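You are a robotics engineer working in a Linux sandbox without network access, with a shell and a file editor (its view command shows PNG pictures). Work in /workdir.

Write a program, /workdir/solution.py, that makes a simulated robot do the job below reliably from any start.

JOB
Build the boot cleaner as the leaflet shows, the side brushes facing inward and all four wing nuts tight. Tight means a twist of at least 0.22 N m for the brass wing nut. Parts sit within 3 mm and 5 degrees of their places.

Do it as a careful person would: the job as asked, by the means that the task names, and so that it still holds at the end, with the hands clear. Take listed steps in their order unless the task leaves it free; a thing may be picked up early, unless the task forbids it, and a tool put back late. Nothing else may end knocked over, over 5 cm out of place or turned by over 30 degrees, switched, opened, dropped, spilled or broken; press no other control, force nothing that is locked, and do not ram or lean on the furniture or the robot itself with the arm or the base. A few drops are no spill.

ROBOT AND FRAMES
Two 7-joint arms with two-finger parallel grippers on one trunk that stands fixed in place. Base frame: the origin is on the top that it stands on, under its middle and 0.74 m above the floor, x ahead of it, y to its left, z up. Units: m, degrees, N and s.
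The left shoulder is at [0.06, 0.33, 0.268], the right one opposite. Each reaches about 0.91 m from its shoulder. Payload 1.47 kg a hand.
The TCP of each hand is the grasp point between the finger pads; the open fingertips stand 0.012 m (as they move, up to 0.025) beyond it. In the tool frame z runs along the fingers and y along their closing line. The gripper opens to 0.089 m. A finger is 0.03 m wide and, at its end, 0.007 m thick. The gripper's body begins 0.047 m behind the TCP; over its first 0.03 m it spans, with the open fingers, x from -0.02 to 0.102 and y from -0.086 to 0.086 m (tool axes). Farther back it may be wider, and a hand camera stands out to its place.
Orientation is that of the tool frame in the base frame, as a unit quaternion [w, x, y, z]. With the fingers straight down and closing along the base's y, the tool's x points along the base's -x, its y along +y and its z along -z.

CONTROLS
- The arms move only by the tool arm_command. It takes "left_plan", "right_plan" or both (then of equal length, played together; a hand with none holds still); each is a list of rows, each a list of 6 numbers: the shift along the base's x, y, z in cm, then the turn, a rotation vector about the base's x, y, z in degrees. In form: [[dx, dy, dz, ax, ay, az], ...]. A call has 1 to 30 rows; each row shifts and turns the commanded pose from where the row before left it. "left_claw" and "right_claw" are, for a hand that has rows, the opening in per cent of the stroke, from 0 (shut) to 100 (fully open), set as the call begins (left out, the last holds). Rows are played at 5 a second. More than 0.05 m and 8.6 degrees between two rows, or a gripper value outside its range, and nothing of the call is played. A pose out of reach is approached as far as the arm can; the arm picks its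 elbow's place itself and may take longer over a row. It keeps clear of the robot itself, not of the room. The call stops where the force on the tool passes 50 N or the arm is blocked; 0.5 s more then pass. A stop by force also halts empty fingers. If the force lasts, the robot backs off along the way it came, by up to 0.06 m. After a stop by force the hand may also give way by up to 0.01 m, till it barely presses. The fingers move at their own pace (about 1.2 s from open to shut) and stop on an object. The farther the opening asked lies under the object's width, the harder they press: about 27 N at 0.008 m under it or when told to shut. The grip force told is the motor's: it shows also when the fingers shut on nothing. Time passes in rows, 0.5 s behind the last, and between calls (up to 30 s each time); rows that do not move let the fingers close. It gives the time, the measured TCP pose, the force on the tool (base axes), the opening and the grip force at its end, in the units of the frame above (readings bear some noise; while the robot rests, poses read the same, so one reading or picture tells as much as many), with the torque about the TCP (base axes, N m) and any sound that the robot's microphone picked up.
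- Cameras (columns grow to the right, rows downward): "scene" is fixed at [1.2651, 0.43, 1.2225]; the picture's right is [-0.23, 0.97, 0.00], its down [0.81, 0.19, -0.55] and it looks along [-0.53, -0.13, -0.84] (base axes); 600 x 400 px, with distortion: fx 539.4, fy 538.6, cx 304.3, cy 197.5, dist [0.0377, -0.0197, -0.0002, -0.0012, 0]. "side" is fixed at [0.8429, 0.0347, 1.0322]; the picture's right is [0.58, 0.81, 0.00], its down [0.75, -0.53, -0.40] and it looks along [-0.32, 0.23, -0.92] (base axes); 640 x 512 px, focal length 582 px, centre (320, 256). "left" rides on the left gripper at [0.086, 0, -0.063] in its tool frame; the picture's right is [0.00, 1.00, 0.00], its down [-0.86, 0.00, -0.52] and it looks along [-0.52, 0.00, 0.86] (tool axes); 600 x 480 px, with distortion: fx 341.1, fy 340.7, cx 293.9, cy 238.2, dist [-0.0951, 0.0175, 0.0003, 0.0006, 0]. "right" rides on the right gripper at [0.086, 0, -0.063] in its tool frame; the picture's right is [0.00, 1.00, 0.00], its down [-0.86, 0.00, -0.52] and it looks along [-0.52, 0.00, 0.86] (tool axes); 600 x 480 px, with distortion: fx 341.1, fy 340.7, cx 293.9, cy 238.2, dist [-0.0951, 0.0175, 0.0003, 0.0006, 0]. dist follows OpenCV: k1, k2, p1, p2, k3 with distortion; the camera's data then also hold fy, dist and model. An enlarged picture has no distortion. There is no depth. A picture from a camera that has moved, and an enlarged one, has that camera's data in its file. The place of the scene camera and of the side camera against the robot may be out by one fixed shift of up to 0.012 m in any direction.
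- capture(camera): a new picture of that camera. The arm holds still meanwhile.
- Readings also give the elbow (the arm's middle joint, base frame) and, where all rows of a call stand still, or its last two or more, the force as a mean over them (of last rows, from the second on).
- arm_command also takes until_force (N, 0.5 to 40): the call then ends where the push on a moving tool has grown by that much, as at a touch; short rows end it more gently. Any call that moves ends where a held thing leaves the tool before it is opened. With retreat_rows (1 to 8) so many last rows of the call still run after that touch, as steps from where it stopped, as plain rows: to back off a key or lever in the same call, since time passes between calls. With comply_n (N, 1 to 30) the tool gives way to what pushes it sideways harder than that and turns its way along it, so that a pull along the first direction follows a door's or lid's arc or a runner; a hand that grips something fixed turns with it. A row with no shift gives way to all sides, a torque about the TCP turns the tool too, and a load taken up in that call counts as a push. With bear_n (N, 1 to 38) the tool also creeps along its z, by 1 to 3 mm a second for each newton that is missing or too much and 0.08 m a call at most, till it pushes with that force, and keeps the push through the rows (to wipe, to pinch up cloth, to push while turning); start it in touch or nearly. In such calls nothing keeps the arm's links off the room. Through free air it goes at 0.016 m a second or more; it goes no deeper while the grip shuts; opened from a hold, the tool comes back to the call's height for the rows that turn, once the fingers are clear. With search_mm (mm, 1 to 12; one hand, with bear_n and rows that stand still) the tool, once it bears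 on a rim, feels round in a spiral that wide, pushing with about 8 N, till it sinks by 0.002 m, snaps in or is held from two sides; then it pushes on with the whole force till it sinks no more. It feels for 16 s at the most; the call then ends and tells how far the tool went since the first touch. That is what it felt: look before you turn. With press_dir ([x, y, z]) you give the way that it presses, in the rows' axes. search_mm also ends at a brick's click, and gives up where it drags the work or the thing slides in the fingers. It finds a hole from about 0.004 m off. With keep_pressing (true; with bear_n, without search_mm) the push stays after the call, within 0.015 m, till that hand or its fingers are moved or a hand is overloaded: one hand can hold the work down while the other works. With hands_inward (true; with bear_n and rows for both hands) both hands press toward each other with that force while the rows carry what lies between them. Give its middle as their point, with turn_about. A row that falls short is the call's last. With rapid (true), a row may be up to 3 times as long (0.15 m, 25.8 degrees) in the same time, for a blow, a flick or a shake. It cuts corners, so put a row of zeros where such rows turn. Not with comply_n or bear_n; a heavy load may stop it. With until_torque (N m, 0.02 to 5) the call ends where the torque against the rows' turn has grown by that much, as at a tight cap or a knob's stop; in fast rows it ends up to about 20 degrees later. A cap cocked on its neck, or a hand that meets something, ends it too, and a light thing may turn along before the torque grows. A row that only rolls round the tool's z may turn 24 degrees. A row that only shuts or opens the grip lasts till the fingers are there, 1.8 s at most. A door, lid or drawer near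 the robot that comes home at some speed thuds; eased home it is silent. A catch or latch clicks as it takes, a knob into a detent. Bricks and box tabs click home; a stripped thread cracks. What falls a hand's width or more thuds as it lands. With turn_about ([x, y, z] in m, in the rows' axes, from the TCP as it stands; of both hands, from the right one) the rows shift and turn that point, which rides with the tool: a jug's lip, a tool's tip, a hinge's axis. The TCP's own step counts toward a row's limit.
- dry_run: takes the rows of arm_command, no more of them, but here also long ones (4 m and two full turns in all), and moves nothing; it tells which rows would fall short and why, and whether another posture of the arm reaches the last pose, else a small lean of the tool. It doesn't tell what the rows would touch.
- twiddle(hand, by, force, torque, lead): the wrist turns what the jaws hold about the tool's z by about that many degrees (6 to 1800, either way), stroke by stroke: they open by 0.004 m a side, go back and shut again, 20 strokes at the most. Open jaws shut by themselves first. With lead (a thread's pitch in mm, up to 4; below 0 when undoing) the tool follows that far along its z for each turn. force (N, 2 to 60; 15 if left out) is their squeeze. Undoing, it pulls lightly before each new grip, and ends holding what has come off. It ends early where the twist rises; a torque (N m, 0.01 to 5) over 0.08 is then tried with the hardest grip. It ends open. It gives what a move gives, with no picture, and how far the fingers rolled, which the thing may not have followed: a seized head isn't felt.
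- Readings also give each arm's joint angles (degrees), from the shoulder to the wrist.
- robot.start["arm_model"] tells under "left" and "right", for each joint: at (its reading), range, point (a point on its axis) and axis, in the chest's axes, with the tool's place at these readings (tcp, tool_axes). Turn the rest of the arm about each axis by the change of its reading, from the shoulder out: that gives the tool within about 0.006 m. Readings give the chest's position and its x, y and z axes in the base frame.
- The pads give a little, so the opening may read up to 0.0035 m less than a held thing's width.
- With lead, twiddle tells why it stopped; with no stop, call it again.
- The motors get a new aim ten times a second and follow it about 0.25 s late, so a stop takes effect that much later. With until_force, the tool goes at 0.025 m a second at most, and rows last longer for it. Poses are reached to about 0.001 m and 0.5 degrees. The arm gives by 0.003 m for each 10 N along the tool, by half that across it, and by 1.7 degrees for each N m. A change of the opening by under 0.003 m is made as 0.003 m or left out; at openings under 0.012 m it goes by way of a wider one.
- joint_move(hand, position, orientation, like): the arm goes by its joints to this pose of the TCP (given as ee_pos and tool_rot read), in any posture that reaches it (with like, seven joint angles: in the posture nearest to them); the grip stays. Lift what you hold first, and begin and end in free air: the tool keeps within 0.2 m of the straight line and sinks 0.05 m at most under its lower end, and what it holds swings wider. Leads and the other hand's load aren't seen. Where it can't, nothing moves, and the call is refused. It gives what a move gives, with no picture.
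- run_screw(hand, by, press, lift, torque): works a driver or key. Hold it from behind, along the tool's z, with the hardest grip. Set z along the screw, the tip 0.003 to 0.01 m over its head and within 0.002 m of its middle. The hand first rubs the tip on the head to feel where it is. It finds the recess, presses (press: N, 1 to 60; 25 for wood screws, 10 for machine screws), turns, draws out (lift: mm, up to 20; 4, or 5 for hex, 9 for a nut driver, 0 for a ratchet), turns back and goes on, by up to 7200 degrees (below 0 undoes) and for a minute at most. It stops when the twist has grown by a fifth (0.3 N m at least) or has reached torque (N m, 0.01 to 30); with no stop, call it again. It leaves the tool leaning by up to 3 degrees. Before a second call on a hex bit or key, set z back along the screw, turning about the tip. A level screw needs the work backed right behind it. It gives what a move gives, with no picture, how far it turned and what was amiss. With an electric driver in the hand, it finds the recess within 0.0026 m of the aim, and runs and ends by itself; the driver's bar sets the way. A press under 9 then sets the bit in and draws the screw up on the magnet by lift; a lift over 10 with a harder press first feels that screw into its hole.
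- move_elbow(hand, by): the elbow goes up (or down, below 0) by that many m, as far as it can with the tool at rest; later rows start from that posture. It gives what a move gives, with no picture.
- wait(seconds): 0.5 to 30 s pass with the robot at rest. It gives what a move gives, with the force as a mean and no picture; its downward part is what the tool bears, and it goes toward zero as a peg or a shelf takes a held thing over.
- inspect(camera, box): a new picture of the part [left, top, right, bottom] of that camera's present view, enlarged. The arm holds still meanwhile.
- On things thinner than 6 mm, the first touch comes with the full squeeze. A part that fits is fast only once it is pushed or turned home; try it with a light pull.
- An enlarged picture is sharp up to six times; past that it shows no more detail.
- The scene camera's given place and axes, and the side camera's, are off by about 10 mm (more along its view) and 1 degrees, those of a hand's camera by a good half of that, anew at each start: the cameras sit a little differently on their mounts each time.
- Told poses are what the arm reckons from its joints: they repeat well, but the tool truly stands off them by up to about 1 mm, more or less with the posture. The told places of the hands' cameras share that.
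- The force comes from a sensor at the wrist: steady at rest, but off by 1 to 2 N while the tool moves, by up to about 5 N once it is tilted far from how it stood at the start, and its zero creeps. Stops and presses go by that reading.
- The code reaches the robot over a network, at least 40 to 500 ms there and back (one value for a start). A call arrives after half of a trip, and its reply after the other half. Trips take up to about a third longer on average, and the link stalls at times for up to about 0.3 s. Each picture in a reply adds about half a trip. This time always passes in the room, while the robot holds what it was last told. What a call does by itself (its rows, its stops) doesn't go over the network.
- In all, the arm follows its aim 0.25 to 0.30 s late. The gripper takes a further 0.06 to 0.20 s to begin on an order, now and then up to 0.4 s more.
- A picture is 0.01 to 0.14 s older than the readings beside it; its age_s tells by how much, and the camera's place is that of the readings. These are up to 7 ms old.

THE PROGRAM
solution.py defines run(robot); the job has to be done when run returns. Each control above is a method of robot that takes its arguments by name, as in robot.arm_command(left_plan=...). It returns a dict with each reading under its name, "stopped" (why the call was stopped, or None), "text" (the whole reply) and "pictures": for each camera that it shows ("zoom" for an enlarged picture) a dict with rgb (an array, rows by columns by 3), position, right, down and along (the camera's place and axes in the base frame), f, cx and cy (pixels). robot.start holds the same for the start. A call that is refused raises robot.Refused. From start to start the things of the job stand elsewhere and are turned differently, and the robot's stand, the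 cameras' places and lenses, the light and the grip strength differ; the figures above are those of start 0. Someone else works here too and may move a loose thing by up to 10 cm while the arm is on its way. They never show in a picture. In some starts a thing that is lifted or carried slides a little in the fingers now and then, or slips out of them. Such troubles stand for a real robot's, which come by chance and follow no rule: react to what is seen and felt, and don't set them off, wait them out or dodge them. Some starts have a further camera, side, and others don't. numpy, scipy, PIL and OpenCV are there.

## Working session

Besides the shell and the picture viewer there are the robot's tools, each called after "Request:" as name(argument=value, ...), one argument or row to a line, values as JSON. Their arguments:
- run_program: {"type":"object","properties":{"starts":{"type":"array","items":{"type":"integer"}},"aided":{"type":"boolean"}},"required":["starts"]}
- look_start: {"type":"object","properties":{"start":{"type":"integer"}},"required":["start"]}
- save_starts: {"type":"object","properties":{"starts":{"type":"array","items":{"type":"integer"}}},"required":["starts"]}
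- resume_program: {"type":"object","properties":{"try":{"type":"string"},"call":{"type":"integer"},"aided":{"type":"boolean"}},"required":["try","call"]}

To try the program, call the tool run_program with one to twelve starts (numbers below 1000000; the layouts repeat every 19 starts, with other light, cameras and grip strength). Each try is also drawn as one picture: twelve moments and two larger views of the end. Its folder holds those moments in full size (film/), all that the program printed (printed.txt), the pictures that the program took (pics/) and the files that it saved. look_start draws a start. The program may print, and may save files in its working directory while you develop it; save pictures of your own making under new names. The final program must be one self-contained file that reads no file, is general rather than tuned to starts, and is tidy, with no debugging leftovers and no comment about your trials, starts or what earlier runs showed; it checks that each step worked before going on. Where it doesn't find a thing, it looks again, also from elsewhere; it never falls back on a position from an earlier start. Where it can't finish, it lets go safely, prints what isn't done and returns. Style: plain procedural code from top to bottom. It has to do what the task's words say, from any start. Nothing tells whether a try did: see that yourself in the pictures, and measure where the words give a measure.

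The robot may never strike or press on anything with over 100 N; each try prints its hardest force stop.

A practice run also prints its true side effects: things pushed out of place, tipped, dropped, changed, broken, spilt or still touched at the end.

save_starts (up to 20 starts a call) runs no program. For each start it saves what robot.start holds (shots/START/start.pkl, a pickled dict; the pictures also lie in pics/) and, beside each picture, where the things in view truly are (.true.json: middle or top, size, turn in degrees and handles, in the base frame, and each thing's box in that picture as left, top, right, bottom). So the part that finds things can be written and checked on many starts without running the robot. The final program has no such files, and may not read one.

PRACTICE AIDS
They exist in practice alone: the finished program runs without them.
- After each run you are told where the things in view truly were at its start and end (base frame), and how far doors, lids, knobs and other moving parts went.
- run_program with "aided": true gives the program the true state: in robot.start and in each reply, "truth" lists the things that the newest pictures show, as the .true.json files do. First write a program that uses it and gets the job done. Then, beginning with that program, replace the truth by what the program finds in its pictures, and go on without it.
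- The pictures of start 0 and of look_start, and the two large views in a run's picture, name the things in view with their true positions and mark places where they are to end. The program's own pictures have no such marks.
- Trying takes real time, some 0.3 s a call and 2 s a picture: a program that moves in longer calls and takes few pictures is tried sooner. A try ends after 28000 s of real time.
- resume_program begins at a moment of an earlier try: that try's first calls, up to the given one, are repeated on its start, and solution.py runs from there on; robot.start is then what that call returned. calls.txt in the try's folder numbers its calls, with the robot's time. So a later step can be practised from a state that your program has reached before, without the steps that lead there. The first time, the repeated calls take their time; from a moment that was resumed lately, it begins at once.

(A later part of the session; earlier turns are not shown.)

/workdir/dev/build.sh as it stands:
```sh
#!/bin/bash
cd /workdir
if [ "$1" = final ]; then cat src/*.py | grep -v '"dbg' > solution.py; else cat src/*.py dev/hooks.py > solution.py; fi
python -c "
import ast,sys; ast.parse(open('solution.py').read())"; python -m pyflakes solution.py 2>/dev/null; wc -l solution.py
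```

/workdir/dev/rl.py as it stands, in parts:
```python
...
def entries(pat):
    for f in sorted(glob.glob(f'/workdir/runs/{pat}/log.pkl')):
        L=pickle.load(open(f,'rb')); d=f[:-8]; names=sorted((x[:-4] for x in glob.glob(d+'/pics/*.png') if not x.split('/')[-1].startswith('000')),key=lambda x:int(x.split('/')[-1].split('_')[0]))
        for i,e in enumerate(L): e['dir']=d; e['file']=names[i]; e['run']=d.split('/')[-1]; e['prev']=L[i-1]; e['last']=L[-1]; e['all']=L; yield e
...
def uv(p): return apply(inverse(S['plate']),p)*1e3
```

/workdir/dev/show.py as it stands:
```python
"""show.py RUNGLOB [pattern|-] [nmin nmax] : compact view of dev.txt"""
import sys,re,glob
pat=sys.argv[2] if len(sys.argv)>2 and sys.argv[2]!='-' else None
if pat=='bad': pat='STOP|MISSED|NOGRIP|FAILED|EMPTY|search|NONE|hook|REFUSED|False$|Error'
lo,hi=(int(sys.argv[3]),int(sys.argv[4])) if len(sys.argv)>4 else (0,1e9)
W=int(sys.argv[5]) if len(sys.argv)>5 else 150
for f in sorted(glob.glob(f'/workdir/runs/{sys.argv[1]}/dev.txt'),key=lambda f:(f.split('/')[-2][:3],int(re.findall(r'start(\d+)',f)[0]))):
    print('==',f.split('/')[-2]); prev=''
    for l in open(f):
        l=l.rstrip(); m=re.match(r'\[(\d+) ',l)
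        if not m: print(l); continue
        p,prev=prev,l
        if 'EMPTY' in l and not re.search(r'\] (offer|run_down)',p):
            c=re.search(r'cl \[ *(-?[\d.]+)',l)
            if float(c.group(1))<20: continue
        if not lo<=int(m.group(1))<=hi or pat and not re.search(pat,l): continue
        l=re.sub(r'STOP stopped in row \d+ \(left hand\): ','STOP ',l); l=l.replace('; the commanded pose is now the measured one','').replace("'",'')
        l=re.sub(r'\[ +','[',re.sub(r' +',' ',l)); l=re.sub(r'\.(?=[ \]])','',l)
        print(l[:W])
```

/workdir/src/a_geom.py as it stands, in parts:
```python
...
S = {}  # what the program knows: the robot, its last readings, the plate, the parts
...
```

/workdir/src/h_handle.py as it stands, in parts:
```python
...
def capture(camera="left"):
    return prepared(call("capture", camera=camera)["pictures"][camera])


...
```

Request:
run_program(
  starts=[152,156,158,163,166,168,170,153,175,177,182,185],
)

```text
start 152: the program ran to its end; ended at 1421 s after 847 calls; force stops 1, the hardest at 50 N; side effects: none; picture: runs/029_start152/film.png
truly, at the start (base frame, m): sole brush middle [0.315, 0.223, 0.03], turned 45.0 degrees; sole brush middle [0.271, 0.179, 0.03], turned 45.0 degrees; sole brush middle [0.583, 0.491, 0.03], turned 45.0 degrees; sole brush middle [0.627, 0.535, 0.03], turned 45.0 degrees; side brush middle [0.22, 0.128, 0.029], turned 45.0 degrees; top rail middle [0.172, 0.08, 0.021], turned 45.0 degrees; side brush middle [0.678, 0.586, 0.029], turned -135.0 degrees; top rail middle [0.726, 0.634, 0.021], turned 45.0 degrees; spacer sleeve middle [0.532, 0.223, 0.034], turned -149.0 degrees; spacer sleeve middle [0.368, 0.06, 0.034], turned 0.0 degrees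; spacer sleeve middle [0.6, 0.308, 0.034], turned 87.0 degrees; spacer sleeve middle [0.707, 0.472, 0.034], turned 39.0 degrees; brass wing nut middle [0.667, 0.29, 0.017], turned 155.0 degrees; brass wing nut middle [0.618, 0.243, 0.017], turned -153.0 degrees; brass wing nut middle [0.706, 0.348, 0.017], turned 13.0 degrees; brass wing nut middle [0.479, 0.101, 0.017], turned -141.0 degrees
truly, at the end (base frame, m): sole brush middle [0.442, 0.33, 0.038], turned 45.0 degrees; sole brush middle [0.407, 0.295, 0.038], turned 45.0 degrees; sole brush middle [0.478, 0.365, 0.038], turned 45.0 degrees; sole brush middle [0.514, 0.4, 0.038], turned 45.0 degrees; side brush middle [0.387, 0.273, 0.087], turned 45.0 degrees; top rail middle [0.377, 0.263, 0.111], turned 45.0 degrees; side brush middle [0.534, 0.42, 0.087], turned -135.0 degrees; top rail middle [0.544, 0.43, 0.111], turned 45.0 degrees; spacer sleeve middle [0.411, 0.229, 0.042], turned -166.0 degrees; spacer sleeve middle [0.341, 0.3, 0.042], turned 154.0 degrees; spacer sleeve middle [0.579, 0.395, 0.042], turned 92.0 degrees; spacer sleeve middle [0.507, 0.466, 0.042], turned 85.0 degrees; brass wing nut middle [0.508, 0.466, 0.126], turned 177.0 degrees; brass wing nut middle [0.578, 0.395, 0.126], turned 165.0 degrees; brass wing nut middle [0.411, 0.228, 0.126], turned 128.0 degrees; brass wing nut middle [0.341, 0.299, 0.126], turned 154.0 degrees
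The boot cleaner is built and its wing nuts are tight.
calls 847 time 1420.9 cpu 81

start 156: the program ran to its end; ended at 1657 s after 897 calls; force stops 0; side effects: none; picture: runs/029_start156/film.png
truly, at the start (base frame, m): sole brush middle [0.297, 0.238, 0.03], turned -129.0 degrees; sole brush middle [0.271, 0.179, 0.03], turned 45.0 degrees; sole brush middle [0.583, 0.491, 0.03], turned 45.0 degrees; sole brush middle [0.627, 0.535, 0.03], turned 45.0 degrees; side brush middle [0.22, 0.128, 0.029], turned 45.0 degrees; top rail middle [0.172, 0.08, 0.021], turned 45.0 degrees; side brush middle [0.678, 0.586, 0.029], turned -135.0 degrees; top rail middle [0.726, 0.634, 0.021], turned 45.0 degrees; spacer sleeve middle [0.624, 0.335, 0.034], turned 87.0 degrees; spacer sleeve middle [0.328, 0.083, 0.034], turned 133.0 degrees; spacer sleeve middle [0.679, 0.396, 0.034], turned 45.0 degrees; spacer sleeve middle [0.73, 0.491, 0.034], turned -78.0 degrees; brass wing nut middle [0.573, 0.219, 0.017], turned 178.0 degrees; brass wing nut middle [0.368, -0.011, 0.017], turned 121.0 degrees; brass wing nut middle [0.473, 0.101, 0.017], turned 29.0 degrees; brass wing nut middle [0.528, 0.135, 0.01], turned -123.0 degrees
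truly, at the end (base frame, m): sole brush middle [0.442, 0.328, 0.038], turned -135.0 degrees; sole brush middle [0.407, 0.293, 0.038], turned 45.0 degrees; sole brush middle [0.477, 0.363, 0.038], turned 45.0 degrees; sole brush middle [0.513, 0.399, 0.038], turned 45.0 degrees; side brush middle [0.386, 0.273, 0.087], turned 45.0 degrees; top rail middle [0.376, 0.262, 0.111], turned 45.0 degrees; side brush middle [0.534, 0.419, 0.087], turned -135.0 degrees; top rail middle [0.544, 0.429, 0.111], turned 45.0 degrees; spacer sleeve middle [0.579, 0.394, 0.042], turned 86.0 degrees; spacer sleeve middle [0.412, 0.228, 0.042], turned 151.0 degrees; spacer sleeve middle [0.507, 0.465, 0.042], turned 104.0 degrees; spacer sleeve middle [0.341, 0.299, 0.042], turned -4.0 degrees; brass wing nut middle [0.578, 0.394, 0.126], turned 160.0 degrees; brass wing nut middle [0.34, 0.298, 0.126], turned 154.0 degrees; brass wing nut middle [0.411, 0.227, 0.126], turned 140.0 degrees; brass wing nut middle [0.507, 0.465, 0.126], turned -3.0 degrees
The boot cleaner is built and its wing nuts are tight.
calls 897 time 1656.5 cpu 101

start 158: the program ran to its end; ended at 1380 s after 892 calls; force stops 0; side effects: none; picture: runs/029_start158/film.png
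truly, at the start (base frame, m): sole brush middle [0.279, 0.187, 0.03], turned 45.0 degrees; sole brush middle [0.235, 0.144, 0.03], turned 45.0 degrees; sole brush middle [0.548, 0.456, 0.03], turned 45.0 degrees; sole brush middle [0.592, 0.5, 0.03], turned 45.0 degrees; side brush middle [0.185, 0.093, 0.029], turned 45.0 degrees; top rail middle [0.136, 0.045, 0.021], turned 45.0 degrees; side brush middle [0.643, 0.551, 0.029], turned -135.0 degrees; top rail middle [0.691, 0.599, 0.021], turned 45.0 degrees; spacer sleeve middle [0.39, 0.107, 0.034], turned -46.0 degrees; spacer sleeve middle [0.51, 0.203, 0.034], turned -59.0 degrees; spacer sleeve middle [0.636, 0.388, 0.034], turned -62.0 degrees; spacer sleeve middle [0.686, 0.403, 0.034], turned 45.0 degrees; brass wing nut middle [0.57, 0.187, 0.017], turned -179.0 degrees; brass wing nut middle [0.467, 0.132, 0.017], turned 133.0 degrees; brass wing nut middle [0.714, 0.441, 0.017], turned 161.0 degrees; brass wing nut middle [0.643, 0.262, 0.017], turned 149.0 degrees
truly, at the end (base frame, m): sole brush middle [0.408, 0.293, 0.038], turned 45.0 degrees; sole brush middle [0.373, 0.258, 0.038], turned 45.0 degrees; sole brush middle [0.443, 0.328, 0.038], turned 45.0 degrees; sole brush middle [0.479, 0.364, 0.038], turned 45.0 degrees; side brush middle [0.352, 0.238, 0.087], turned 45.0 degrees; top rail middle [0.342, 0.227, 0.111], turned 45.0 degrees; side brush middle [0.499, 0.384, 0.087], turned -135.0 degrees; top rail middle [0.51, 0.394, 0.111], turned 45.0 degrees; spacer sleeve middle [0.307, 0.263, 0.042], turned -94.0 degrees; spacer sleeve middle [0.376, 0.192, 0.042], turned -75.0 degrees; spacer sleeve middle [0.544, 0.359, 0.042], turned -63.0 degrees; spacer sleeve middle [0.473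, 0.43, 0.042], turned 61.0 degrees; brass wing nut middle [0.544, 0.359, 0.126], turned 158.0 degrees; brass wing nut middle [0.377, 0.192, 0.126], turned 136.0 degrees; brass wing nut middle [0.306, 0.263, 0.126], turned 145.0 degrees; brass wing nut middle [0.473, 0.43, 0.126], turned 137.0 degrees
The boot cleaner is built and its wing nuts are tight.
calls 892 time 1380.2 cpu 80

start 163: the program ran to its end; ended at 1795 s after 909 calls; force stops 0; side effects: none; picture: runs/029_start163/film.png
truly, at the start (base frame, m): sole brush middle [0.375, 0.18, 0.03], turned 37.0 degrees; sole brush middle [0.271, 0.179, 0.03], turned 45.0 degrees; sole brush middle [0.583, 0.491, 0.03], turned 45.0 degrees; sole brush middle [0.627, 0.535, 0.03], turned 45.0 degrees; side brush middle [0.22, 0.128, 0.029], turned 45.0 degrees; top rail middle [0.172, 0.08, 0.021], turned 45.0 degrees; side brush middle [0.678, 0.586, 0.029], turned -135.0 degrees; top rail middle [0.726, 0.634, 0.021], turned 45.0 degrees; spacer sleeve middle [0.47, 0.175, 0.034], turned -123.0 degrees; spacer sleeve middle [0.324, 0.024, 0.034], turned 5.0 degrees; spacer sleeve middle [0.653, 0.397, 0.034], turned 50.0 degrees; spacer sleeve middle [0.539, 0.247, 0.034], turned -60.0 degrees; brass wing nut middle [0.427, 0.061, 0.017], turned -135.0 degrees; brass wing nut middle [0.258, -0.002, 0.017], turned -140.0 degrees; brass wing nut middle [0.616, 0.28, 0.017], turned 35.0 degrees; brass wing nut middle [0.705, 0.328, 0.017], turned -17.0 degrees
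truly, at the end (base frame, m): sole brush middle [0.441, 0.329, 0.038], turned 45.0 degrees; sole brush middle [0.405, 0.294, 0.038], turned 45.0 degrees; sole brush middle [0.476, 0.364, 0.038], turned 45.0 degrees; sole brush middle [0.512, 0.4, 0.038], turned 45.0 degrees; side brush middle [0.386, 0.273, 0.087], turned 45.0 degrees; top rail middle [0.376, 0.263, 0.111], turned 45.0 degrees; side brush middle [0.533, 0.42, 0.087], turned -135.0 degrees; top rail middle [0.544, 0.43, 0.111], turned 45.0 degrees; spacer sleeve middle [0.34, 0.299, 0.042], turned -92.0 degrees; spacer sleeve middle [0.508, 0.465, 0.042], turned 59.0 degrees; spacer sleeve middle [0.578, 0.395, 0.042], turned 54.0 degrees; spacer sleeve middle [0.411, 0.227, 0.042], turned -62.0 degrees; brass wing nut middle [0.411, 0.228, 0.126], turned 140.0 degrees; brass wing nut middle [0.34, 0.299, 0.126], turned 139.0 degrees; brass wing nut middle [0.578, 0.395, 0.126], turned 163.0 degrees; brass wing nut middle [0.507, 0.465, 0.126], turned 175.0 degrees
The boot cleaner is built and its wing nuts are tight.
calls 909 time 1795.2 cpu 101

start 166: the program ran to its end; ended at 1537 s after 870 calls; force stops 0; side effects: none; picture: runs/029_start166/film.png
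truly, at the start (base frame, m): sole brush middle [0.315, 0.223, 0.03], turned 45.0 degrees; sole brush middle [0.271, 0.179, 0.03], turned 45.0 degrees; sole brush middle [0.583, 0.491, 0.03], turned 45.0 degrees; sole brush middle [0.627, 0.535, 0.03], turned 45.0 degrees; side brush middle [0.22, 0.128, 0.029], turned 45.0 degrees; top rail middle [0.172, 0.08, 0.021], turned 45.0 degrees; side brush middle [0.678, 0.586, 0.029], turned -135.0 degrees; top rail middle [0.726, 0.634, 0.021], turned 45.0 degrees; spacer sleeve middle [0.433, 0.165, 0.034], turned 66.0 degrees; spacer sleeve middle [0.353, 0.087, 0.034], turned 152.0 degrees; spacer sleeve middle [0.679, 0.396, 0.034], turned 45.0 degrees; spacer sleeve middle [0.721, 0.465, 0.034], turned -144.0 degrees; brass wing nut middle [0.386, 0.0, 0.017], turned 177.0 degrees; brass wing nut middle [0.27, -0.004, 0.017], turned -49.0 degrees; brass wing nut middle [0.618, 0.255, 0.017], turned 115.0 degrees; brass wing nut middle [0.786, 0.53, 0.017], turned 168.0 degrees
truly, at the end (base frame, m): sole brush middle [0.442, 0.329, 0.038], turned 45.0 degrees; sole brush middle [0.407, 0.294, 0.038], turned 45.0 degrees; sole brush middle [0.477, 0.364, 0.038], turned 45.0 degrees; sole brush middle [0.513, 0.4, 0.038], turned 45.0 degrees; side brush middle [0.387, 0.273, 0.087], turned 45.0 degrees; top rail middle [0.377, 0.263, 0.111], turned 45.0 degrees; side brush middle [0.533, 0.421, 0.087], turned -135.0 degrees; top rail middle [0.543, 0.431, 0.111], turned 45.0 degrees; spacer sleeve middle [0.411, 0.227, 0.042], turned 93.0 degrees; spacer sleeve middle [0.341, 0.298, 0.042], turned -137.0 degrees; spacer sleeve middle [0.578, 0.395, 0.042], turned 82.0 degrees; spacer sleeve middle [0.508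, 0.465, 0.042], turned -91.0 degrees; brass wing nut middle [0.412, 0.228, 0.126], turned 130.0 degrees; brass wing nut middle [0.341, 0.298, 0.126], turned 133.0 degrees; brass wing nut middle [0.578, 0.395, 0.126], turned 161.0 degrees; brass wing nut middle [0.507, 0.465, 0.126], turned -22.0 degrees
The boot cleaner is built and its wing nuts are tight.
calls 870 time 1537.2 cpu 85

start 168: the program ran to its end; ended at 1531 s after 991 calls; force stops 0; side effects: none; picture: runs/029_start168/film.png
truly, at the start (base frame, m): sole brush middle [0.3, 0.236, 0.03], turned -143.0 degrees; sole brush middle [0.271, 0.179, 0.03], turned 45.0 degrees; sole brush middle [0.583, 0.491, 0.03], turned 45.0 degrees; sole brush middle [0.627, 0.535, 0.03], turned 45.0 degrees; side brush middle [0.22, 0.128, 0.029], turned 45.0 degrees; top rail middle [0.172, 0.08, 0.021], turned 45.0 degrees; side brush middle [0.814, 0.43, 0.029], turned -50.0 degrees; top rail middle [0.726, 0.634, 0.021], turned 45.0 degrees; spacer sleeve middle [0.379, 0.091, 0.034], turned 160.0 degrees; spacer sleeve middle [0.308, 0.04, 0.034], turned -152.0 degrees; spacer sleeve middle [0.681, 0.424, 0.034], turned 130.0 degrees; spacer sleeve middle [0.721, 0.438, 0.034], turned 45.0 degrees; brass wing nut middle [0.565, 0.185, 0.017], turned 111.0 degrees; brass wing nut middle [0.717, 0.349, 0.017], turned 73.0 degrees; brass wing nut middle [0.476, 0.129, 0.017], turned -165.0 degrees; brass wing nut middle [0.655, 0.283, 0.017], turned 138.0 degrees
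truly, at the end (base frame, m): sole brush middle [0.442, 0.329, 0.038], turned -135.0 degrees; sole brush middle [0.407, 0.294, 0.038], turned 45.0 degrees; sole brush middle [0.513, 0.398, 0.038], turned -135.0 degrees; sole brush middle [0.478, 0.364, 0.038], turned 45.0 degrees; side brush middle [0.387, 0.273, 0.087], turned 45.0 degrees; top rail middle [0.376, 0.262, 0.111], turned 45.0 degrees; side brush middle [0.534, 0.419, 0.087], turned -135.0 degrees; top rail middle [0.544, 0.43, 0.111], turned 45.0 degrees; spacer sleeve middle [0.412, 0.228, 0.042], turned 152.0 degrees; spacer sleeve middle [0.341, 0.299, 0.042], turned 168.0 degrees; spacer sleeve middle [0.579, 0.395, 0.042], turned 138.0 degrees; spacer sleeve middle [0.509, 0.465, 0.042], turned 78.0 degrees; brass wing nut middle [0.578, 0.394, 0.126], turned 167.0 degrees; brass wing nut middle [0.341, 0.299, 0.126], turned 139.0 degrees; brass wing nut middle [0.411, 0.228, 0.126], turned 139.0 degrees; brass wing nut middle [0.508, 0.465, 0.126], turned 157.0 degrees
The boot cleaner is built and its wing nuts are tight.
calls 991 time 1530.8 cpu 92

start 170: the program ran to its end; ended at 1715 s after 1065 calls; force stops 0; side effects: none; picture: runs/029_start170/film.png
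truly, at the start (base frame, m): sole brush middle [0.315, 0.223, 0.03], turned 45.0 degrees; sole brush middle [0.271, 0.179, 0.03], turned 45.0 degrees; sole brush middle [0.583, 0.491, 0.03], turned 45.0 degrees; sole brush middle [0.627, 0.535, 0.03], turned 45.0 degrees; side brush middle [0.22, 0.128, 0.029], turned 45.0 degrees; top rail middle [0.172, 0.08, 0.021], turned 45.0 degrees; side brush middle [0.623, 0.639, 0.029], turned -127.0 degrees; top rail middle [0.726, 0.634, 0.021], turned 45.0 degrees; spacer sleeve middle [0.32, 0.042, 0.034], turned -137.0 degrees; spacer sleeve middle [0.392, 0.136, 0.034], turned 99.0 degrees; spacer sleeve middle [0.645, 0.383, 0.034], turned 35.0 degrees; spacer sleeve middle [0.684, 0.418, 0.034], turned -112.0 degrees; brass wing nut middle [0.463, 0.114, 0.017], turned 89.0 degrees; brass wing nut middle [0.441, 0.046, 0.01], turned -124.0 degrees; brass wing nut middle [0.79, 0.463, 0.017], turned 179.0 degrees; brass wing nut middle [0.554, 0.173, 0.017], turned -7.0 degrees
truly, at the end (base frame, m): sole brush middle [0.442, 0.328, 0.038], turned 45.0 degrees; sole brush middle [0.407, 0.294, 0.038], turned 45.0 degrees; sole brush middle [0.478, 0.363, 0.038], turned 45.0 degrees; sole brush middle [0.513, 0.399, 0.038], turned 45.0 degrees; side brush middle [0.387, 0.272, 0.087], turned 45.0 degrees; top rail middle [0.377, 0.263, 0.111], turned 45.0 degrees; side brush middle [0.534, 0.419, 0.087], turned -135.0 degrees; top rail middle [0.543, 0.429, 0.111], turned 45.0 degrees; spacer sleeve middle [0.341, 0.299, 0.042], turned -63.0 degrees; spacer sleeve middle [0.412, 0.227, 0.042], turned 100.0 degrees; spacer sleeve middle [0.579, 0.394, 0.042], turned 37.0 degrees; spacer sleeve middle [0.508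, 0.465, 0.042], turned -137.0 degrees; brass wing nut middle [0.412, 0.227, 0.126], turned 139.0 degrees; brass wing nut middle [0.341, 0.298, 0.126], turned 154.0 degrees; brass wing nut middle [0.508, 0.465, 0.126], turned -2.0 degrees; brass wing nut middle [0.579, 0.394, 0.126], turned 124.0 degrees
The boot cleaner is built and its wing nuts are tight.
calls 1065 time 1715.2 cpu 113

start 153: the program ran to its end; ended at 1762 s after 959 calls; force stops 0; side effects: none; picture: runs/029_start153/film.png
truly, at the start (base frame, m): sole brush middle [0.385, 0.223, 0.03], turned 45.0 degrees; sole brush middle [0.342, 0.179, 0.03], turned 45.0 degrees; sole brush middle [0.654, 0.491, 0.03], turned 45.0 degrees; sole brush middle [0.698, 0.535, 0.03], turned 45.0 degrees; side brush middle [0.291, 0.128, 0.029], turned 45.0 degrees; top rail middle [0.243, 0.08, 0.021], turned 45.0 degrees; side brush middle [0.749, 0.586, 0.029], turned -135.0 degrees; top rail middle [0.797, 0.634, 0.021], turned 45.0 degrees; spacer sleeve middle [0.421, 0.091, 0.034], turned 37.0 degrees; spacer sleeve middle [0.385, 0.031, 0.034], turned 44.0 degrees; spacer sleeve middle [0.742, 0.403, 0.034], turned 91.0 degrees; spacer sleeve middle [0.808, 0.436, 0.034], turned 23.0 degrees; brass wing nut middle [0.683, 0.211, 0.009], turned 142.0 degrees; brass wing nut middle [0.644, 0.173, 0.008], turned -65.0 degrees; brass wing nut middle [0.702, 0.262, 0.017], turned 98.0 degrees; brass wing nut middle [0.541, 0.127, 0.017], turned 104.0 degrees
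truly, at the end (base frame, m): sole brush middle [0.583, 0.399, 0.038], turned -136.0 degrees; sole brush middle [0.477, 0.294, 0.038], turned 45.0 degrees; sole brush middle [0.548, 0.365, 0.038], turned 45.0 degrees; sole brush middle [0.513, 0.329, 0.038], turned 45.0 degrees; side brush middle [0.457, 0.273, 0.087], turned 45.0 degrees; top rail middle [0.447, 0.263, 0.111], turned 45.0 degrees; side brush middle [0.605, 0.42, 0.087], turned -135.0 degrees; top rail middle [0.614, 0.43, 0.111], turned -135.0 degrees; spacer sleeve middle [0.482, 0.229, 0.042], turned 36.0 degrees; spacer sleeve middle [0.412, 0.299, 0.042], turned 119.0 degrees; spacer sleeve middle [0.649, 0.395, 0.042], turned 29.0 degrees; spacer sleeve middle [0.578, 0.465, 0.042], turned 61.0 degrees; brass wing nut middle [0.411, 0.299, 0.126], turned 155.0 degrees; brass wing nut middle [0.649, 0.394, 0.126], turned 165.0 degrees; brass wing nut middle [0.481, 0.228, 0.126], turned 127.0 degrees; brass wing nut middle [0.578, 0.465, 0.126], turned 173.0 degrees
The boot cleaner is built and its wing nuts are tight.
calls 959 time 1761.7 cpu 117

start 175: the program ran to its end; ended at 1499 s after 871 calls; force stops 0; side effects: none; picture: runs/029_start175/film.png
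truly, at the start (base frame, m): sole brush middle [0.297, 0.238, 0.03], turned -129.0 degrees; sole brush middle [0.271, 0.179, 0.03], turned 45.0 degrees; sole brush middle [0.583, 0.491, 0.03], turned 45.0 degrees; sole brush middle [0.627, 0.535, 0.03], turned 45.0 degrees; side brush middle [0.22, 0.128, 0.029], turned 45.0 degrees; top rail middle [0.172, 0.08, 0.021], turned 45.0 degrees; side brush middle [0.678, 0.586, 0.029], turned -135.0 degrees; top rail middle [0.726, 0.634, 0.021], turned 45.0 degrees; spacer sleeve middle [0.624, 0.335, 0.034], turned 87.0 degrees; spacer sleeve middle [0.328, 0.083, 0.034], turned 133.0 degrees; spacer sleeve middle [0.679, 0.396, 0.034], turned 45.0 degrees; spacer sleeve middle [0.73, 0.491, 0.034], turned -78.0 degrees; brass wing nut middle [0.573, 0.219, 0.017], turned 178.0 degrees; brass wing nut middle [0.368, -0.011, 0.017], turned 121.0 degrees; brass wing nut middle [0.473, 0.101, 0.017], turned 29.0 degrees; brass wing nut middle [0.528, 0.135, 0.01], turned -123.0 degrees
truly, at the end (base frame, m): sole brush middle [0.441, 0.33, 0.038], turned -135.0 degrees; sole brush middle [0.407, 0.294, 0.038], turned 45.0 degrees; sole brush middle [0.477, 0.365, 0.038], turned 45.0 degrees; sole brush middle [0.513, 0.401, 0.038], turned 45.0 degrees; side brush middle [0.386, 0.273, 0.087], turned 45.0 degrees; top rail middle [0.376, 0.263, 0.111], turned 45.0 degrees; side brush middle [0.534, 0.421, 0.087], turned -135.0 degrees; top rail middle [0.543, 0.431, 0.111], turned 45.0 degrees; spacer sleeve middle [0.578, 0.395, 0.042], turned 95.0 degrees; spacer sleeve middle [0.411, 0.228, 0.042], turned 101.0 degrees; spacer sleeve middle [0.508, 0.466, 0.042], turned 20.0 degrees; spacer sleeve middle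 [0.341, 0.3, 0.042], turned 1.0 degrees; brass wing nut middle [0.578, 0.395, 0.126], turned 168.0 degrees; brass wing nut middle [0.34, 0.299, 0.126], turned 154.0 degrees; brass wing nut middle [0.411, 0.228, 0.126], turned 139.0 degrees; brass wing nut middle [0.507, 0.466, 0.126], turned 153.0 degrees
The boot cleaner is built and its wing nuts are tight.
calls 871 time 1498.5 cpu 85

start 177: the program ran to its end; ended at 1829 s after 886 calls; force stops 0; side effects: none; picture: runs/029_start177/film.png
truly, at the start (base frame, m): sole brush middle [0.279, 0.187, 0.03], turned 45.0 degrees; sole brush middle [0.235, 0.144, 0.03], turned 45.0 degrees; sole brush middle [0.548, 0.456, 0.03], turned 45.0 degrees; sole brush middle [0.592, 0.5, 0.03], turned 45.0 degrees; side brush middle [0.185, 0.093, 0.029], turned 45.0 degrees; top rail middle [0.136, 0.045, 0.021], turned 45.0 degrees; side brush middle [0.643, 0.551, 0.029], turned -135.0 degrees; top rail middle [0.691, 0.599, 0.021], turned 45.0 degrees; spacer sleeve middle [0.39, 0.107, 0.034], turned -46.0 degrees; spacer sleeve middle [0.51, 0.203, 0.034], turned -59.0 degrees; spacer sleeve middle [0.636, 0.388, 0.034], turned -62.0 degrees; spacer sleeve middle [0.686, 0.403, 0.034], turned 45.0 degrees; brass wing nut middle [0.57, 0.187, 0.017], turned -179.0 degrees; brass wing nut middle [0.467, 0.132, 0.017], turned 133.0 degrees; brass wing nut middle [0.714, 0.441, 0.017], turned 161.0 degrees; brass wing nut middle [0.643, 0.262, 0.017], turned 149.0 degrees
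truly, at the end (base frame, m): sole brush middle [0.407, 0.293, 0.038], turned 46.0 degrees; sole brush middle [0.371, 0.258, 0.038], turned 45.0 degrees; sole brush middle [0.442, 0.328, 0.038], turned 45.0 degrees; sole brush middle [0.477, 0.364, 0.038], turned 45.0 degrees; side brush middle [0.351, 0.237, 0.087], turned 45.0 degrees; top rail middle [0.341, 0.227, 0.111], turned 45.0 degrees; side brush middle [0.499, 0.385, 0.087], turned -135.0 degrees; top rail middle [0.509, 0.394, 0.111], turned 45.0 degrees; spacer sleeve middle [0.305, 0.263, 0.042], turned 1.0 degrees; spacer sleeve middle [0.376, 0.192, 0.042], turned -74.0 degrees; spacer sleeve middle [0.543, 0.36, 0.042], turned -65.0 degrees; spacer sleeve middle [0.472, 0.43, 0.042], turned 88.0 degrees; brass wing nut middle [0.543, 0.359, 0.126], turned 157.0 degrees; brass wing nut middle [0.376, 0.192, 0.126], turned 88.0 degrees; brass wing nut middle [0.305, 0.263, 0.126], turned 146.0 degrees; brass wing nut middle [0.472, 0.43, 0.126], turned 173.0 degrees
The boot cleaner is built and its wing nuts are tight.
calls 886 time 1828.9 cpu 80

start 182: the program ran to its end; ended at 1574 s after 936 calls; force stops 0; side effects: none; picture: runs/029_start182/film.png
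truly, at the start (base frame, m): sole brush middle [0.375, 0.18, 0.03], turned 37.0 degrees; sole brush middle [0.271, 0.179, 0.03], turned 45.0 degrees; sole brush middle [0.583, 0.491, 0.03], turned 45.0 degrees; sole brush middle [0.627, 0.535, 0.03], turned 45.0 degrees; side brush middle [0.22, 0.128, 0.029], turned 45.0 degrees; top rail middle [0.172, 0.08, 0.021], turned 45.0 degrees; side brush middle [0.678, 0.586, 0.029], turned -135.0 degrees; top rail middle [0.726, 0.634, 0.021], turned 45.0 degrees; spacer sleeve middle [0.47, 0.175, 0.034], turned -123.0 degrees; spacer sleeve middle [0.324, 0.024, 0.034], turned 5.0 degrees; spacer sleeve middle [0.653, 0.397, 0.034], turned 50.0 degrees; spacer sleeve middle [0.539, 0.247, 0.034], turned -60.0 degrees; brass wing nut middle [0.427, 0.061, 0.017], turned -135.0 degrees; brass wing nut middle [0.258, -0.002, 0.017], turned -140.0 degrees; brass wing nut middle [0.616, 0.28, 0.017], turned 35.0 degrees; brass wing nut middle [0.705, 0.328, 0.017], turned -17.0 degrees
truly, at the end (base frame, m): sole brush middle [0.442, 0.327, 0.038], turned 45.0 degrees; sole brush middle [0.408, 0.293, 0.038], turned 45.0 degrees; sole brush middle [0.477, 0.363, 0.038], turned 45.0 degrees; sole brush middle [0.514, 0.398, 0.038], turned 45.0 degrees; side brush middle [0.387, 0.272, 0.087], turned 45.0 degrees; top rail middle [0.377, 0.262, 0.111], turned 45.0 degrees; side brush middle [0.535, 0.419, 0.087], turned -135.0 degrees; top rail middle [0.544, 0.429, 0.111], turned 45.0 degrees; spacer sleeve middle [0.341, 0.298, 0.042], turned -94.0 degrees; spacer sleeve middle [0.508, 0.464, 0.042], turned 64.0 degrees; spacer sleeve middle [0.579, 0.393, 0.042], turned 58.0 degrees; spacer sleeve middle [0.412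, 0.226, 0.042], turned -73.0 degrees; brass wing nut middle [0.412, 0.227, 0.126], turned 126.0 degrees; brass wing nut middle [0.341, 0.298, 0.126], turned 153.0 degrees; brass wing nut middle [0.579, 0.394, 0.126], turned 167.0 degrees; brass wing nut middle [0.508, 0.465, 0.126], turned 157.0 degrees
The boot cleaner is built and its wing nuts are tight.
calls 936 time 1573.8 cpu 96

start 185: the program ran to its end; ended at 1507 s after 922 calls; force stops 0; side effects: none; picture: runs/029_start185/film.png
truly, at the start (base frame, m): sole brush middle [0.315, 0.223, 0.03], turned 45.0 degrees; sole brush middle [0.271, 0.179, 0.03], turned 45.0 degrees; sole brush middle [0.583, 0.491, 0.03], turned 45.0 degrees; sole brush middle [0.627, 0.535, 0.03], turned 45.0 degrees; side brush middle [0.22, 0.128, 0.029], turned 45.0 degrees; top rail middle [0.172, 0.08, 0.021], turned 45.0 degrees; side brush middle [0.678, 0.586, 0.029], turned -135.0 degrees; top rail middle [0.726, 0.634, 0.021], turned 45.0 degrees; spacer sleeve middle [0.433, 0.165, 0.034], turned 66.0 degrees; spacer sleeve middle [0.353, 0.087, 0.034], turned 152.0 degrees; spacer sleeve middle [0.679, 0.396, 0.034], turned 45.0 degrees; spacer sleeve middle [0.721, 0.465, 0.034], turned -143.0 degrees; brass wing nut middle [0.386, 0.0, 0.017], turned 177.0 degrees; brass wing nut middle [0.27, -0.004, 0.017], turned -49.0 degrees; brass wing nut middle [0.618, 0.255, 0.017], turned 115.0 degrees; brass wing nut middle [0.786, 0.53, 0.017], turned 168.0 degrees
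truly, at the end (base frame, m): sole brush middle [0.444, 0.328, 0.038], turned 45.0 degrees; sole brush middle [0.408, 0.293, 0.038], turned 45.0 degrees; sole brush middle [0.478, 0.363, 0.038], turned 45.0 degrees; sole brush middle [0.514, 0.399, 0.038], turned 45.0 degrees; side brush middle [0.387, 0.272, 0.087], turned 45.0 degrees; top rail middle [0.378, 0.263, 0.111], turned 45.0 degrees; side brush middle [0.534, 0.419, 0.087], turned -135.0 degrees; top rail middle [0.545, 0.429, 0.111], turned 45.0 degrees; spacer sleeve middle [0.412, 0.227, 0.042], turned 50.0 degrees; spacer sleeve middle [0.341, 0.299, 0.042], turned -143.0 degrees; spacer sleeve middle [0.579, 0.394, 0.042], turned 23.0 degrees; spacer sleeve middle [0.508, 0.465, 0.042], turned -110.0 degrees; brass wing nut middle [0.412, 0.227, 0.126], turned 76.0 degrees; brass wing nut middle [0.341, 0.298, 0.126], turned 149.0 degrees; brass wing nut middle [0.579, 0.394, 0.126], turned -14.0 degrees; brass wing nut middle [0.509, 0.465, 0.126], turned 178.0 degrees
The boot cleaner is built and its wing nuts are tight.
calls 922 time 1506.5 cpu 92
```

```bash
cd /workdir && python dev/show.py '029_*' bad | grep -v "offer FAILED" | cut -c1-150; for d in runs/029_*; do echo -n "$(grep -c 'take ok' $d/dev.txt) "; done
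```

```text
== 029_start152
[265 384] STOP the force on the tool passed its limit at 50 N (the readings are from after the [sink, offer, fit] [-128.8 47.9 60.9] F [0.5, -0.2, -0.
[492 700] STOP the arm was blocked (upper arm on something outside); the commanded pose is now [glide, travel, put_down] [200.4 -92.5 140.3] F [-0.4, 
== 029_start153
[38 61] STOP the held thing left the tool [glide, take, fill_seats] [-189.6 14.7 71.1] F [-0.1, -0.1, 0.3] M 0.02
[40 64] take MISSED sole brush [-190 15 13] lean 0 -> pitch -0 roll 0 yaw -27 w 30.0 proper True at [0.1 -0 28.9] F 0.1
[89 141] STOP the held thing left the tool [glide, lower, travel] [-25.2 -0.1 71 ] F [-0.1, -0.3, 0.1] M 0.02
[95 148] search sole brush near [-25 -0 71] -> None missing False
[145 228] STOP the held thing left the tool [glide, lower, travel] [74.7 -0.2 71.6] F [0.0, 0.0, 0.1] M -0.01
[150 234] search sole brush near [75 -0 72] -> None missing False
== 029_start156
[28 48] located sole brush NONE sc [70.5 73.8] cl [72.8 45.4 -23.9 0.7]
[28 48] approach NOGRIP sole brush [189 16 12] lean 0 -> None
[33 55] search sole brush near [189 16 12] -> sole brush [176 42 12] lean 0 missing False
[566 961] STOP the held thing left the tool [grip, take, fill_seats] [-102.5 -214 17.3] F [0.1, -0.4, 1.7] M -0.05
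[567 962] STOP the held thing left the tool [glide, take, fill_seats] [-102.6 -212.9 31.8] F [-0.6, -0.4, 0.0] M -0.06
[569 966] take MISSED wing nut [-102 -199 -6] lean 90 -> pitch -30 roll -0 yaw -27 w 15.1 proper False at [7.7 -2.7 22.5] F 0.0
[780 1404] take MISSED wing nut [-164 -139 2] lean 0 -> pitch 0 roll 0 yaw 41 w 40.4 proper True at [0 0 32.8] F 0.1
== 029_start158
== 029_start163
[63 116] STOP the held thing left the tool [glide, travel, offer] [190 14.7 135.6] F [-0.1, -0.1, -0.1] M 0.0
[68 123] search sole brush near [190 15 136] -> sole brush [190 15 13] lean 0 missing False
== 029_start166
== 029_start168
[73 92] STOP the held thing left the tool [glide, take, fill_seats] [189.7 15.7 77.6] F [0.3, -0.2, -1.0] M 0.0
[75 94] take MISSED sole brush [190 16 13] lean 0 -> pitch 0 roll 0 yaw -62 w 30.0 proper True at [-0.4 -0 32.4] F 0.1
[290 387] STOP the held thing left the tool [glide, travel, offer] [-108.9 44.9 181.5] F [0.2, 0.2, -0.9] M 0.01
[296 392] search sleeve near [-109 45 182] -> sleeve [-177 30 3] lean 90 missing False
[444 570] STOP the held thing left the tool [glide, take, fill_seats] [301.2 -190.8 75.7] F [0.4, 0.2, -1.4] M 0.0
[446 572] take MISSED side brush [309 -191 12] lean 0 -> pitch 30 roll 0 yaw 33 w 52.1 proper True at [-10.2 -14 34.8] F 0.0
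== 029_start170
== 029_start175
== 029_start177
== 029_start182
[88 123] located sole brush NONE sc [31.9 33 ] cl [61.4 47 -82.4 -4.6]
[88 123] approach NOGRIP sole brush [251 15 13] lean 0 -> None
[92 128] search sole brush near [251 15 13] -> sole brush [175 39 13] lean 0 missing False
== 029_start185
[131 168] located sole brush NONE sc [48.7 24.9] cl [82.3 50.1 -82.4 -1.3]
[131 168] approach NOGRIP sole brush [-253 16 12] lean 0 -> None
[140 181] search sole brush near [-253 16 12] -> sole brush [-191 -2 12] lean 0 missing False cpu5
20 23 20 21 23 21 22 24 21 21 22 21 
```

View /workdir/runs/029_start170/film.png

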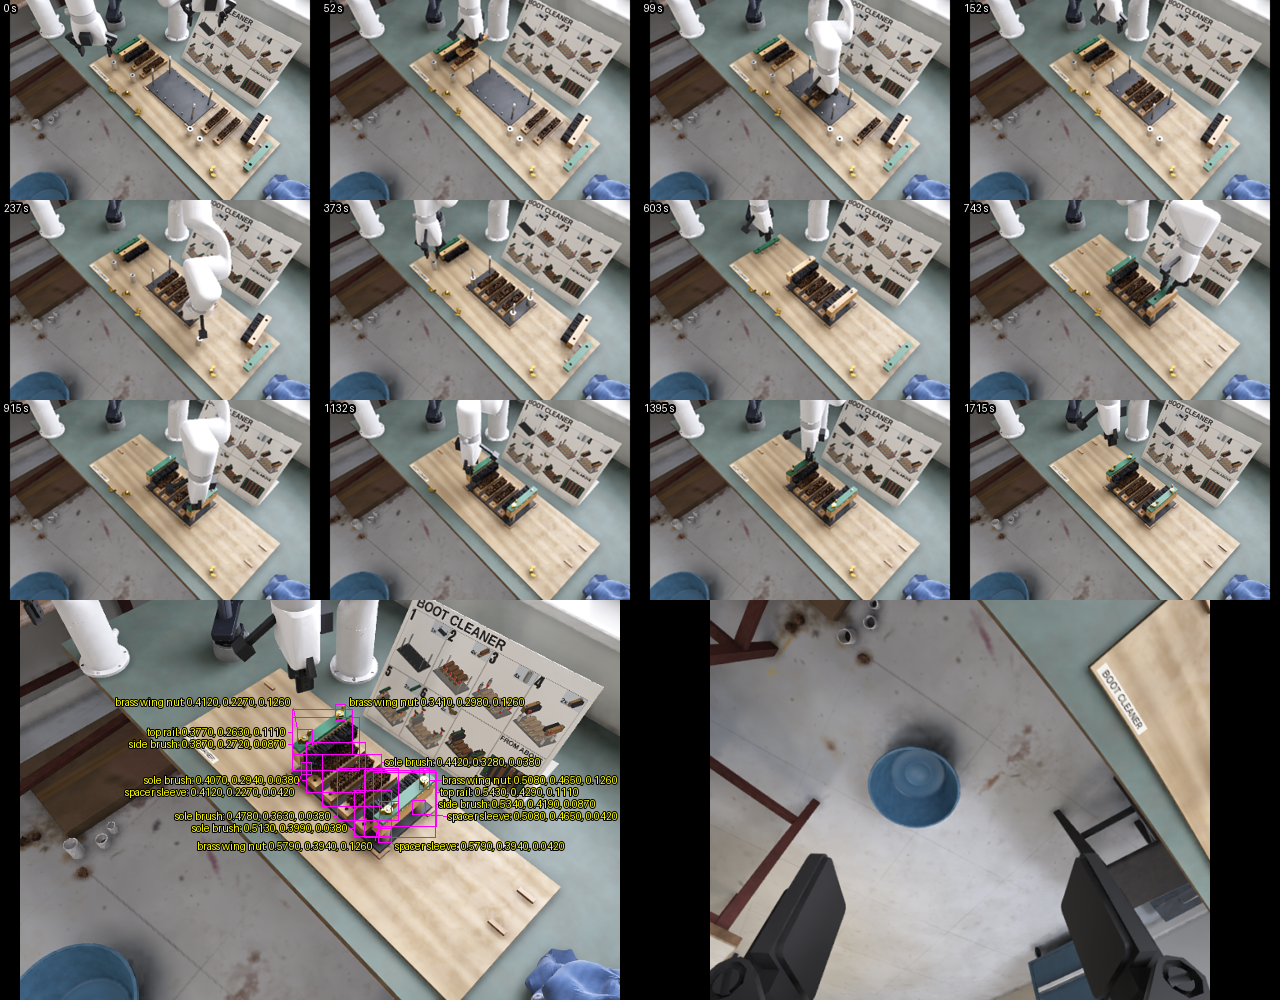

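```bash
cd /workdir && python dev/show.py '029_start152' - 252 275 230; python dev/show.py '029_start152' - 470 510 230; grep -l 'upper arm\|blocked' runs/*/dev.txt; grep -h 'blocked' runs/02*/dev.txt | cut -c1-220; cd dev; python - <<'E'
from rl import *
for e in entries('029_start152'):
    if 470<e['n']<520: S['plate']=e['S']['plate']; print(e['n'],e['stack'][:3],uv(e['tool'][:3,3]),e['q'])
E
```

```text
== 029_start152
[255 365] take ok sleeve [-267 -138 18] lean 0 -> pitch 15 roll -0 yaw -50 w 21.6 proper True at [-0.3 0 41 ] F 22.8
[261 376] still_held True [-0.3 0 41 ] o 0.0216 sc [235.9 236.4]
[265 384] STOP the force on the tool passed its limit at 50 N (the readings are from after the [sink, offer, fit] [-128.8 47.9 60.9] F [0.5, -0.2, -0.2] M 0.02
[266 385] touch [sink, offer, fit] [-129 48 60.8] F [-3.7, -1.3, 4.5] M 0.09
[266 385] sink 4 left 24.1 at [-129 48 60.8]
[266 385] offer (-118, 50, 0, 0) drop 0
[270 389] check_seat full sleeve (-118, 50, 0, 0) cl [36.5 42.4] d 0.69
[275 396] check_seat full sleeve (-118, -50, 0, 0) cl [19.9 25.6] d 0.23
[275 396] check_seat full sleeve (118, -50, 0, 0) cl [11.3 26 ] d 0.11
[275 396] check_seat full sleeve (118, 50, 0, 0) cl [34.9 32 ] d 0.19
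[275 396] check_seat full sleeve (-118, 50, 0, 0) cl [26.8 31.6] d 0.12
[275 396] carry_out sleeve True cpu33
== 029_start152
[474 667] carry_out top rail True cpu10
[484 680] located wing nut [38.4 -186.8 0.5] sc [178.6 189.9] cl [86.4 41.1 87.5 50.5]
[490 691] take ok wing nut [38 -187 0] lean 90 -> pitch -0 roll -0 yaw 126 w 40.5 proper True at [-17.6 0 16.8] F 27.5
[490 691] offer FAILED
[492 700] STOP the arm was blocked (upper arm on something outside); the commanded pose is now [glide, travel, put_down] [200.4 -92.5 140.3] F [-0.4, 0.1, -1.6] M 0.14
[499 711] touch [sink, put_down, fit] [205.8 -88.6 17.1] F [0.0, 0.5, -0.1] M 0.08
[500 712] sink 3 left 0.7 at [205.8 -88.6 17.1]
[503 716] put_down wing nut [199 -100 4] lean 22 tilt 68
runs/017_start10/dev.txt
runs/018_start10/dev.txt
runs/020_start119/dev.txt
runs/029_start152/dev.txt
[595 977]     STOP stopped in row 1 (left hand): the arm was blocked (upper arm on something outside); the commanded pose is now  ['glide', 'lower', 'travel'] [346.2 -40.2  89.5] F [-0.5, 0.7, -1.1] M -0.05
[603 991]     STOP stopped in row 1 (left hand): the arm was blocked (upper arm on something outside); the commanded pose is now  ['glide', 'lower', 'travel'] [343.8 -44.4  87.3] F [-0.4, 0.6, -0.4] M -0.04
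[611 1006]     STOP stopped in row 1 (left hand): the arm was blocked (upper arm on something outside); the commanded pose is now  ['glide', 'lower', 'travel'] [350.4 -41.9  85.3] F [-0.1, 0.6, -1.1] M -0.03
[492 700]     STOP stopped in row 30 (left hand): the arm was blocked (upper arm on something outside); the commanded pose is now ['glide', 'travel', 'put_down'] [200.4 -92.5 140.3] F [-0.4, 0.1, -1.6] M 0.14
474 ['capture', 'look'] [ -0.1 -30.1 243. ] [-26.7, -20.7, 18.4, 135.3, 27.5, 55.6, -68.4]
479 ['capture', 'look', 'approach'] [   2.7 -137.7  173.5] [-32.4, -3.4, 41.4, 133.8, 5.1, 28.6, -3.8]
484 ['capture', 'look', 'approach'] [  42.  -179.6   71. ] [-12.1, 29.0, 23.0, 104.6, -14.0, 49.5, 134.3]
508 ['capture', 'look', 'approach'] [150.7 -64.7 172.7] [-5.7, 7.0, -2.3, 122.3, 0.9, 30.8, -0.6]
513 ['capture', 'look', 'approach'] [202.8 -92.5  71.3] [-14.6, 36.9, 7.5, 89.0, -5.5, 54.6, -78.6]
```

```bash
cd /workdir && sed -n '488,498p' runs/029_start152/calls.txt; cat > solution.py <<'E'
def run(robot):
    r=robot.start
    print(r['left_joint angles'], r['left_elbow'], r['left_ee_pos'], r['left_tool_rot'], r['text'][:300])
    robot.capture(camera='scene')
    r=robot.move_elbow(hand='left',by=0.2)
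    print(r['left_joint angles'], r['left_elbow'], r['left_ee_pos'], r['left_tool_rot'])
    robot.capture(camera='scene')
E
```

```text
488 686.5 s arm_command
489 688.5 s arm_command
490 691.3 s arm_command
491 693.4 s arm_command
492 699.9 s arm_command
493 701.6 s move_elbow
494 703.7 s arm_command
495 704.8 s move_elbow
496 705.8 s arm_command
497 706.7 s arm_command
498 707.5 s arm_command
```

Request:
resume_program(
  try="029_start152",
  call=492,
)

```text
start 152: the program ran to its end; ended at 702 s after 3 calls; force stops 1, the hardest at 50 N; side effects: bs nut1 is still touched; picture: runs/030_start152/film.png
truly, at the start (base frame, m): sole brush middle [0.315, 0.223, 0.03], turned 45.0 degrees; sole brush middle [0.271, 0.179, 0.03], turned 45.0 degrees; sole brush middle [0.583, 0.491, 0.03], turned 45.0 degrees; sole brush middle [0.627, 0.535, 0.03], turned 45.0 degrees; side brush middle [0.22, 0.128, 0.029], turned 45.0 degrees; top rail middle [0.172, 0.08, 0.021], turned 45.0 degrees; side brush middle [0.678, 0.586, 0.029], turned -135.0 degrees; top rail middle [0.726, 0.634, 0.021], turned 45.0 degrees; spacer sleeve middle [0.532, 0.223, 0.034], turned -149.0 degrees; spacer sleeve middle [0.368, 0.06, 0.034], turned 0.0 degrees; spacer sleeve middle [0.6, 0.308, 0.034], turned 87.0 degrees; spacer sleeve middle [0.707, 0.472, 0.034], turned 39.0 degrees; brass wing nut middle [0.667, 0.29, 0.017], turned 155.0 degrees; brass wing nut middle [0.618, 0.243, 0.017], turned -153.0 degrees; brass wing nut middle [0.706, 0.348, 0.017], turned 13.0 degrees; brass wing nut middle [0.479, 0.101, 0.017], turned -141.0 degrees
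truly, at the end (base frame, m): sole brush middle [0.442, 0.33, 0.038], turned 45.0 degrees; sole brush middle [0.407, 0.295, 0.038], turned 45.0 degrees; sole brush middle [0.477, 0.365, 0.038], turned 45.0 degrees; sole brush middle [0.513, 0.4, 0.038], turned 45.0 degrees; side brush middle [0.386, 0.273, 0.087], turned 45.0 degrees; top rail middle [0.377, 0.263, 0.112], turned 45.0 degrees; side brush middle [0.534, 0.42, 0.087], turned -135.0 degrees; top rail middle [0.544, 0.43, 0.112], turned 45.0 degrees; spacer sleeve middle [0.411, 0.229, 0.042], turned -166.0 degrees; spacer sleeve middle [0.34, 0.299, 0.042], turned 154.0 degrees; spacer sleeve middle [0.578, 0.395, 0.042], turned 92.0 degrees; spacer sleeve middle [0.507, 0.466, 0.042], turned 85.0 degrees; brass wing nut middle [0.667, 0.29, 0.017], turned 155.0 degrees; brass wing nut middle [0.668, 0.411, 0.144], turned 23.0 degrees; brass wing nut middle [0.706, 0.348, 0.017], turned 13.0 degrees; brass wing nut middle [0.479, 0.101, 0.017], turned -141.0 degrees
[-72.5, 73.1, 72.3, 85.5, -2.7, 63.1, -83.9] [0.1931, 0.5871, 0.3381] [0.6667, 0.4218, 0.1573] [0.361, 0.72, -0.449, 0.388] time_s: 699.9
left_ee_pos: [0.6667, 0.4218, 0.1573]
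left_tool_rot: [0.361, 0.72, -0.449, 0.388]
left_ft_force: [-0.4, 0.1, -1.6]
left_moment: [-0.21, -0.02, 0.14]
left_opening: 0.0405
left_gripper_force: 27.7
left_joint angles: [-72.5, 73.1, 72.3, 85.5, -2.7, 63.1, -83.9]
left_elbow: [0.1931, 0.5871
[-46.9, 46.7, 26.7, 82.9, 44.9, 75.1, -110.1] [0.2449, 0.4929, 0.4349] [0.6666, 0.422, 0.1577] [0.36, 0.719, -0.45, 0.387]
```

```bash
cd /workdir && dev/build.sh >/dev/null; ls runs/030_start152/pics; python - <<'E'
import cv2,glob,numpy as np
f=sorted(glob.glob('runs/030_start152/pics/*scene.png'))
cv2.imwrite('tmp/v.png',np.hstack([cv2.imread(x) for x in f[-2:]]))
E
```

```text
544_scene.json
544_scene.png
546_scene.json
546_scene.png
```

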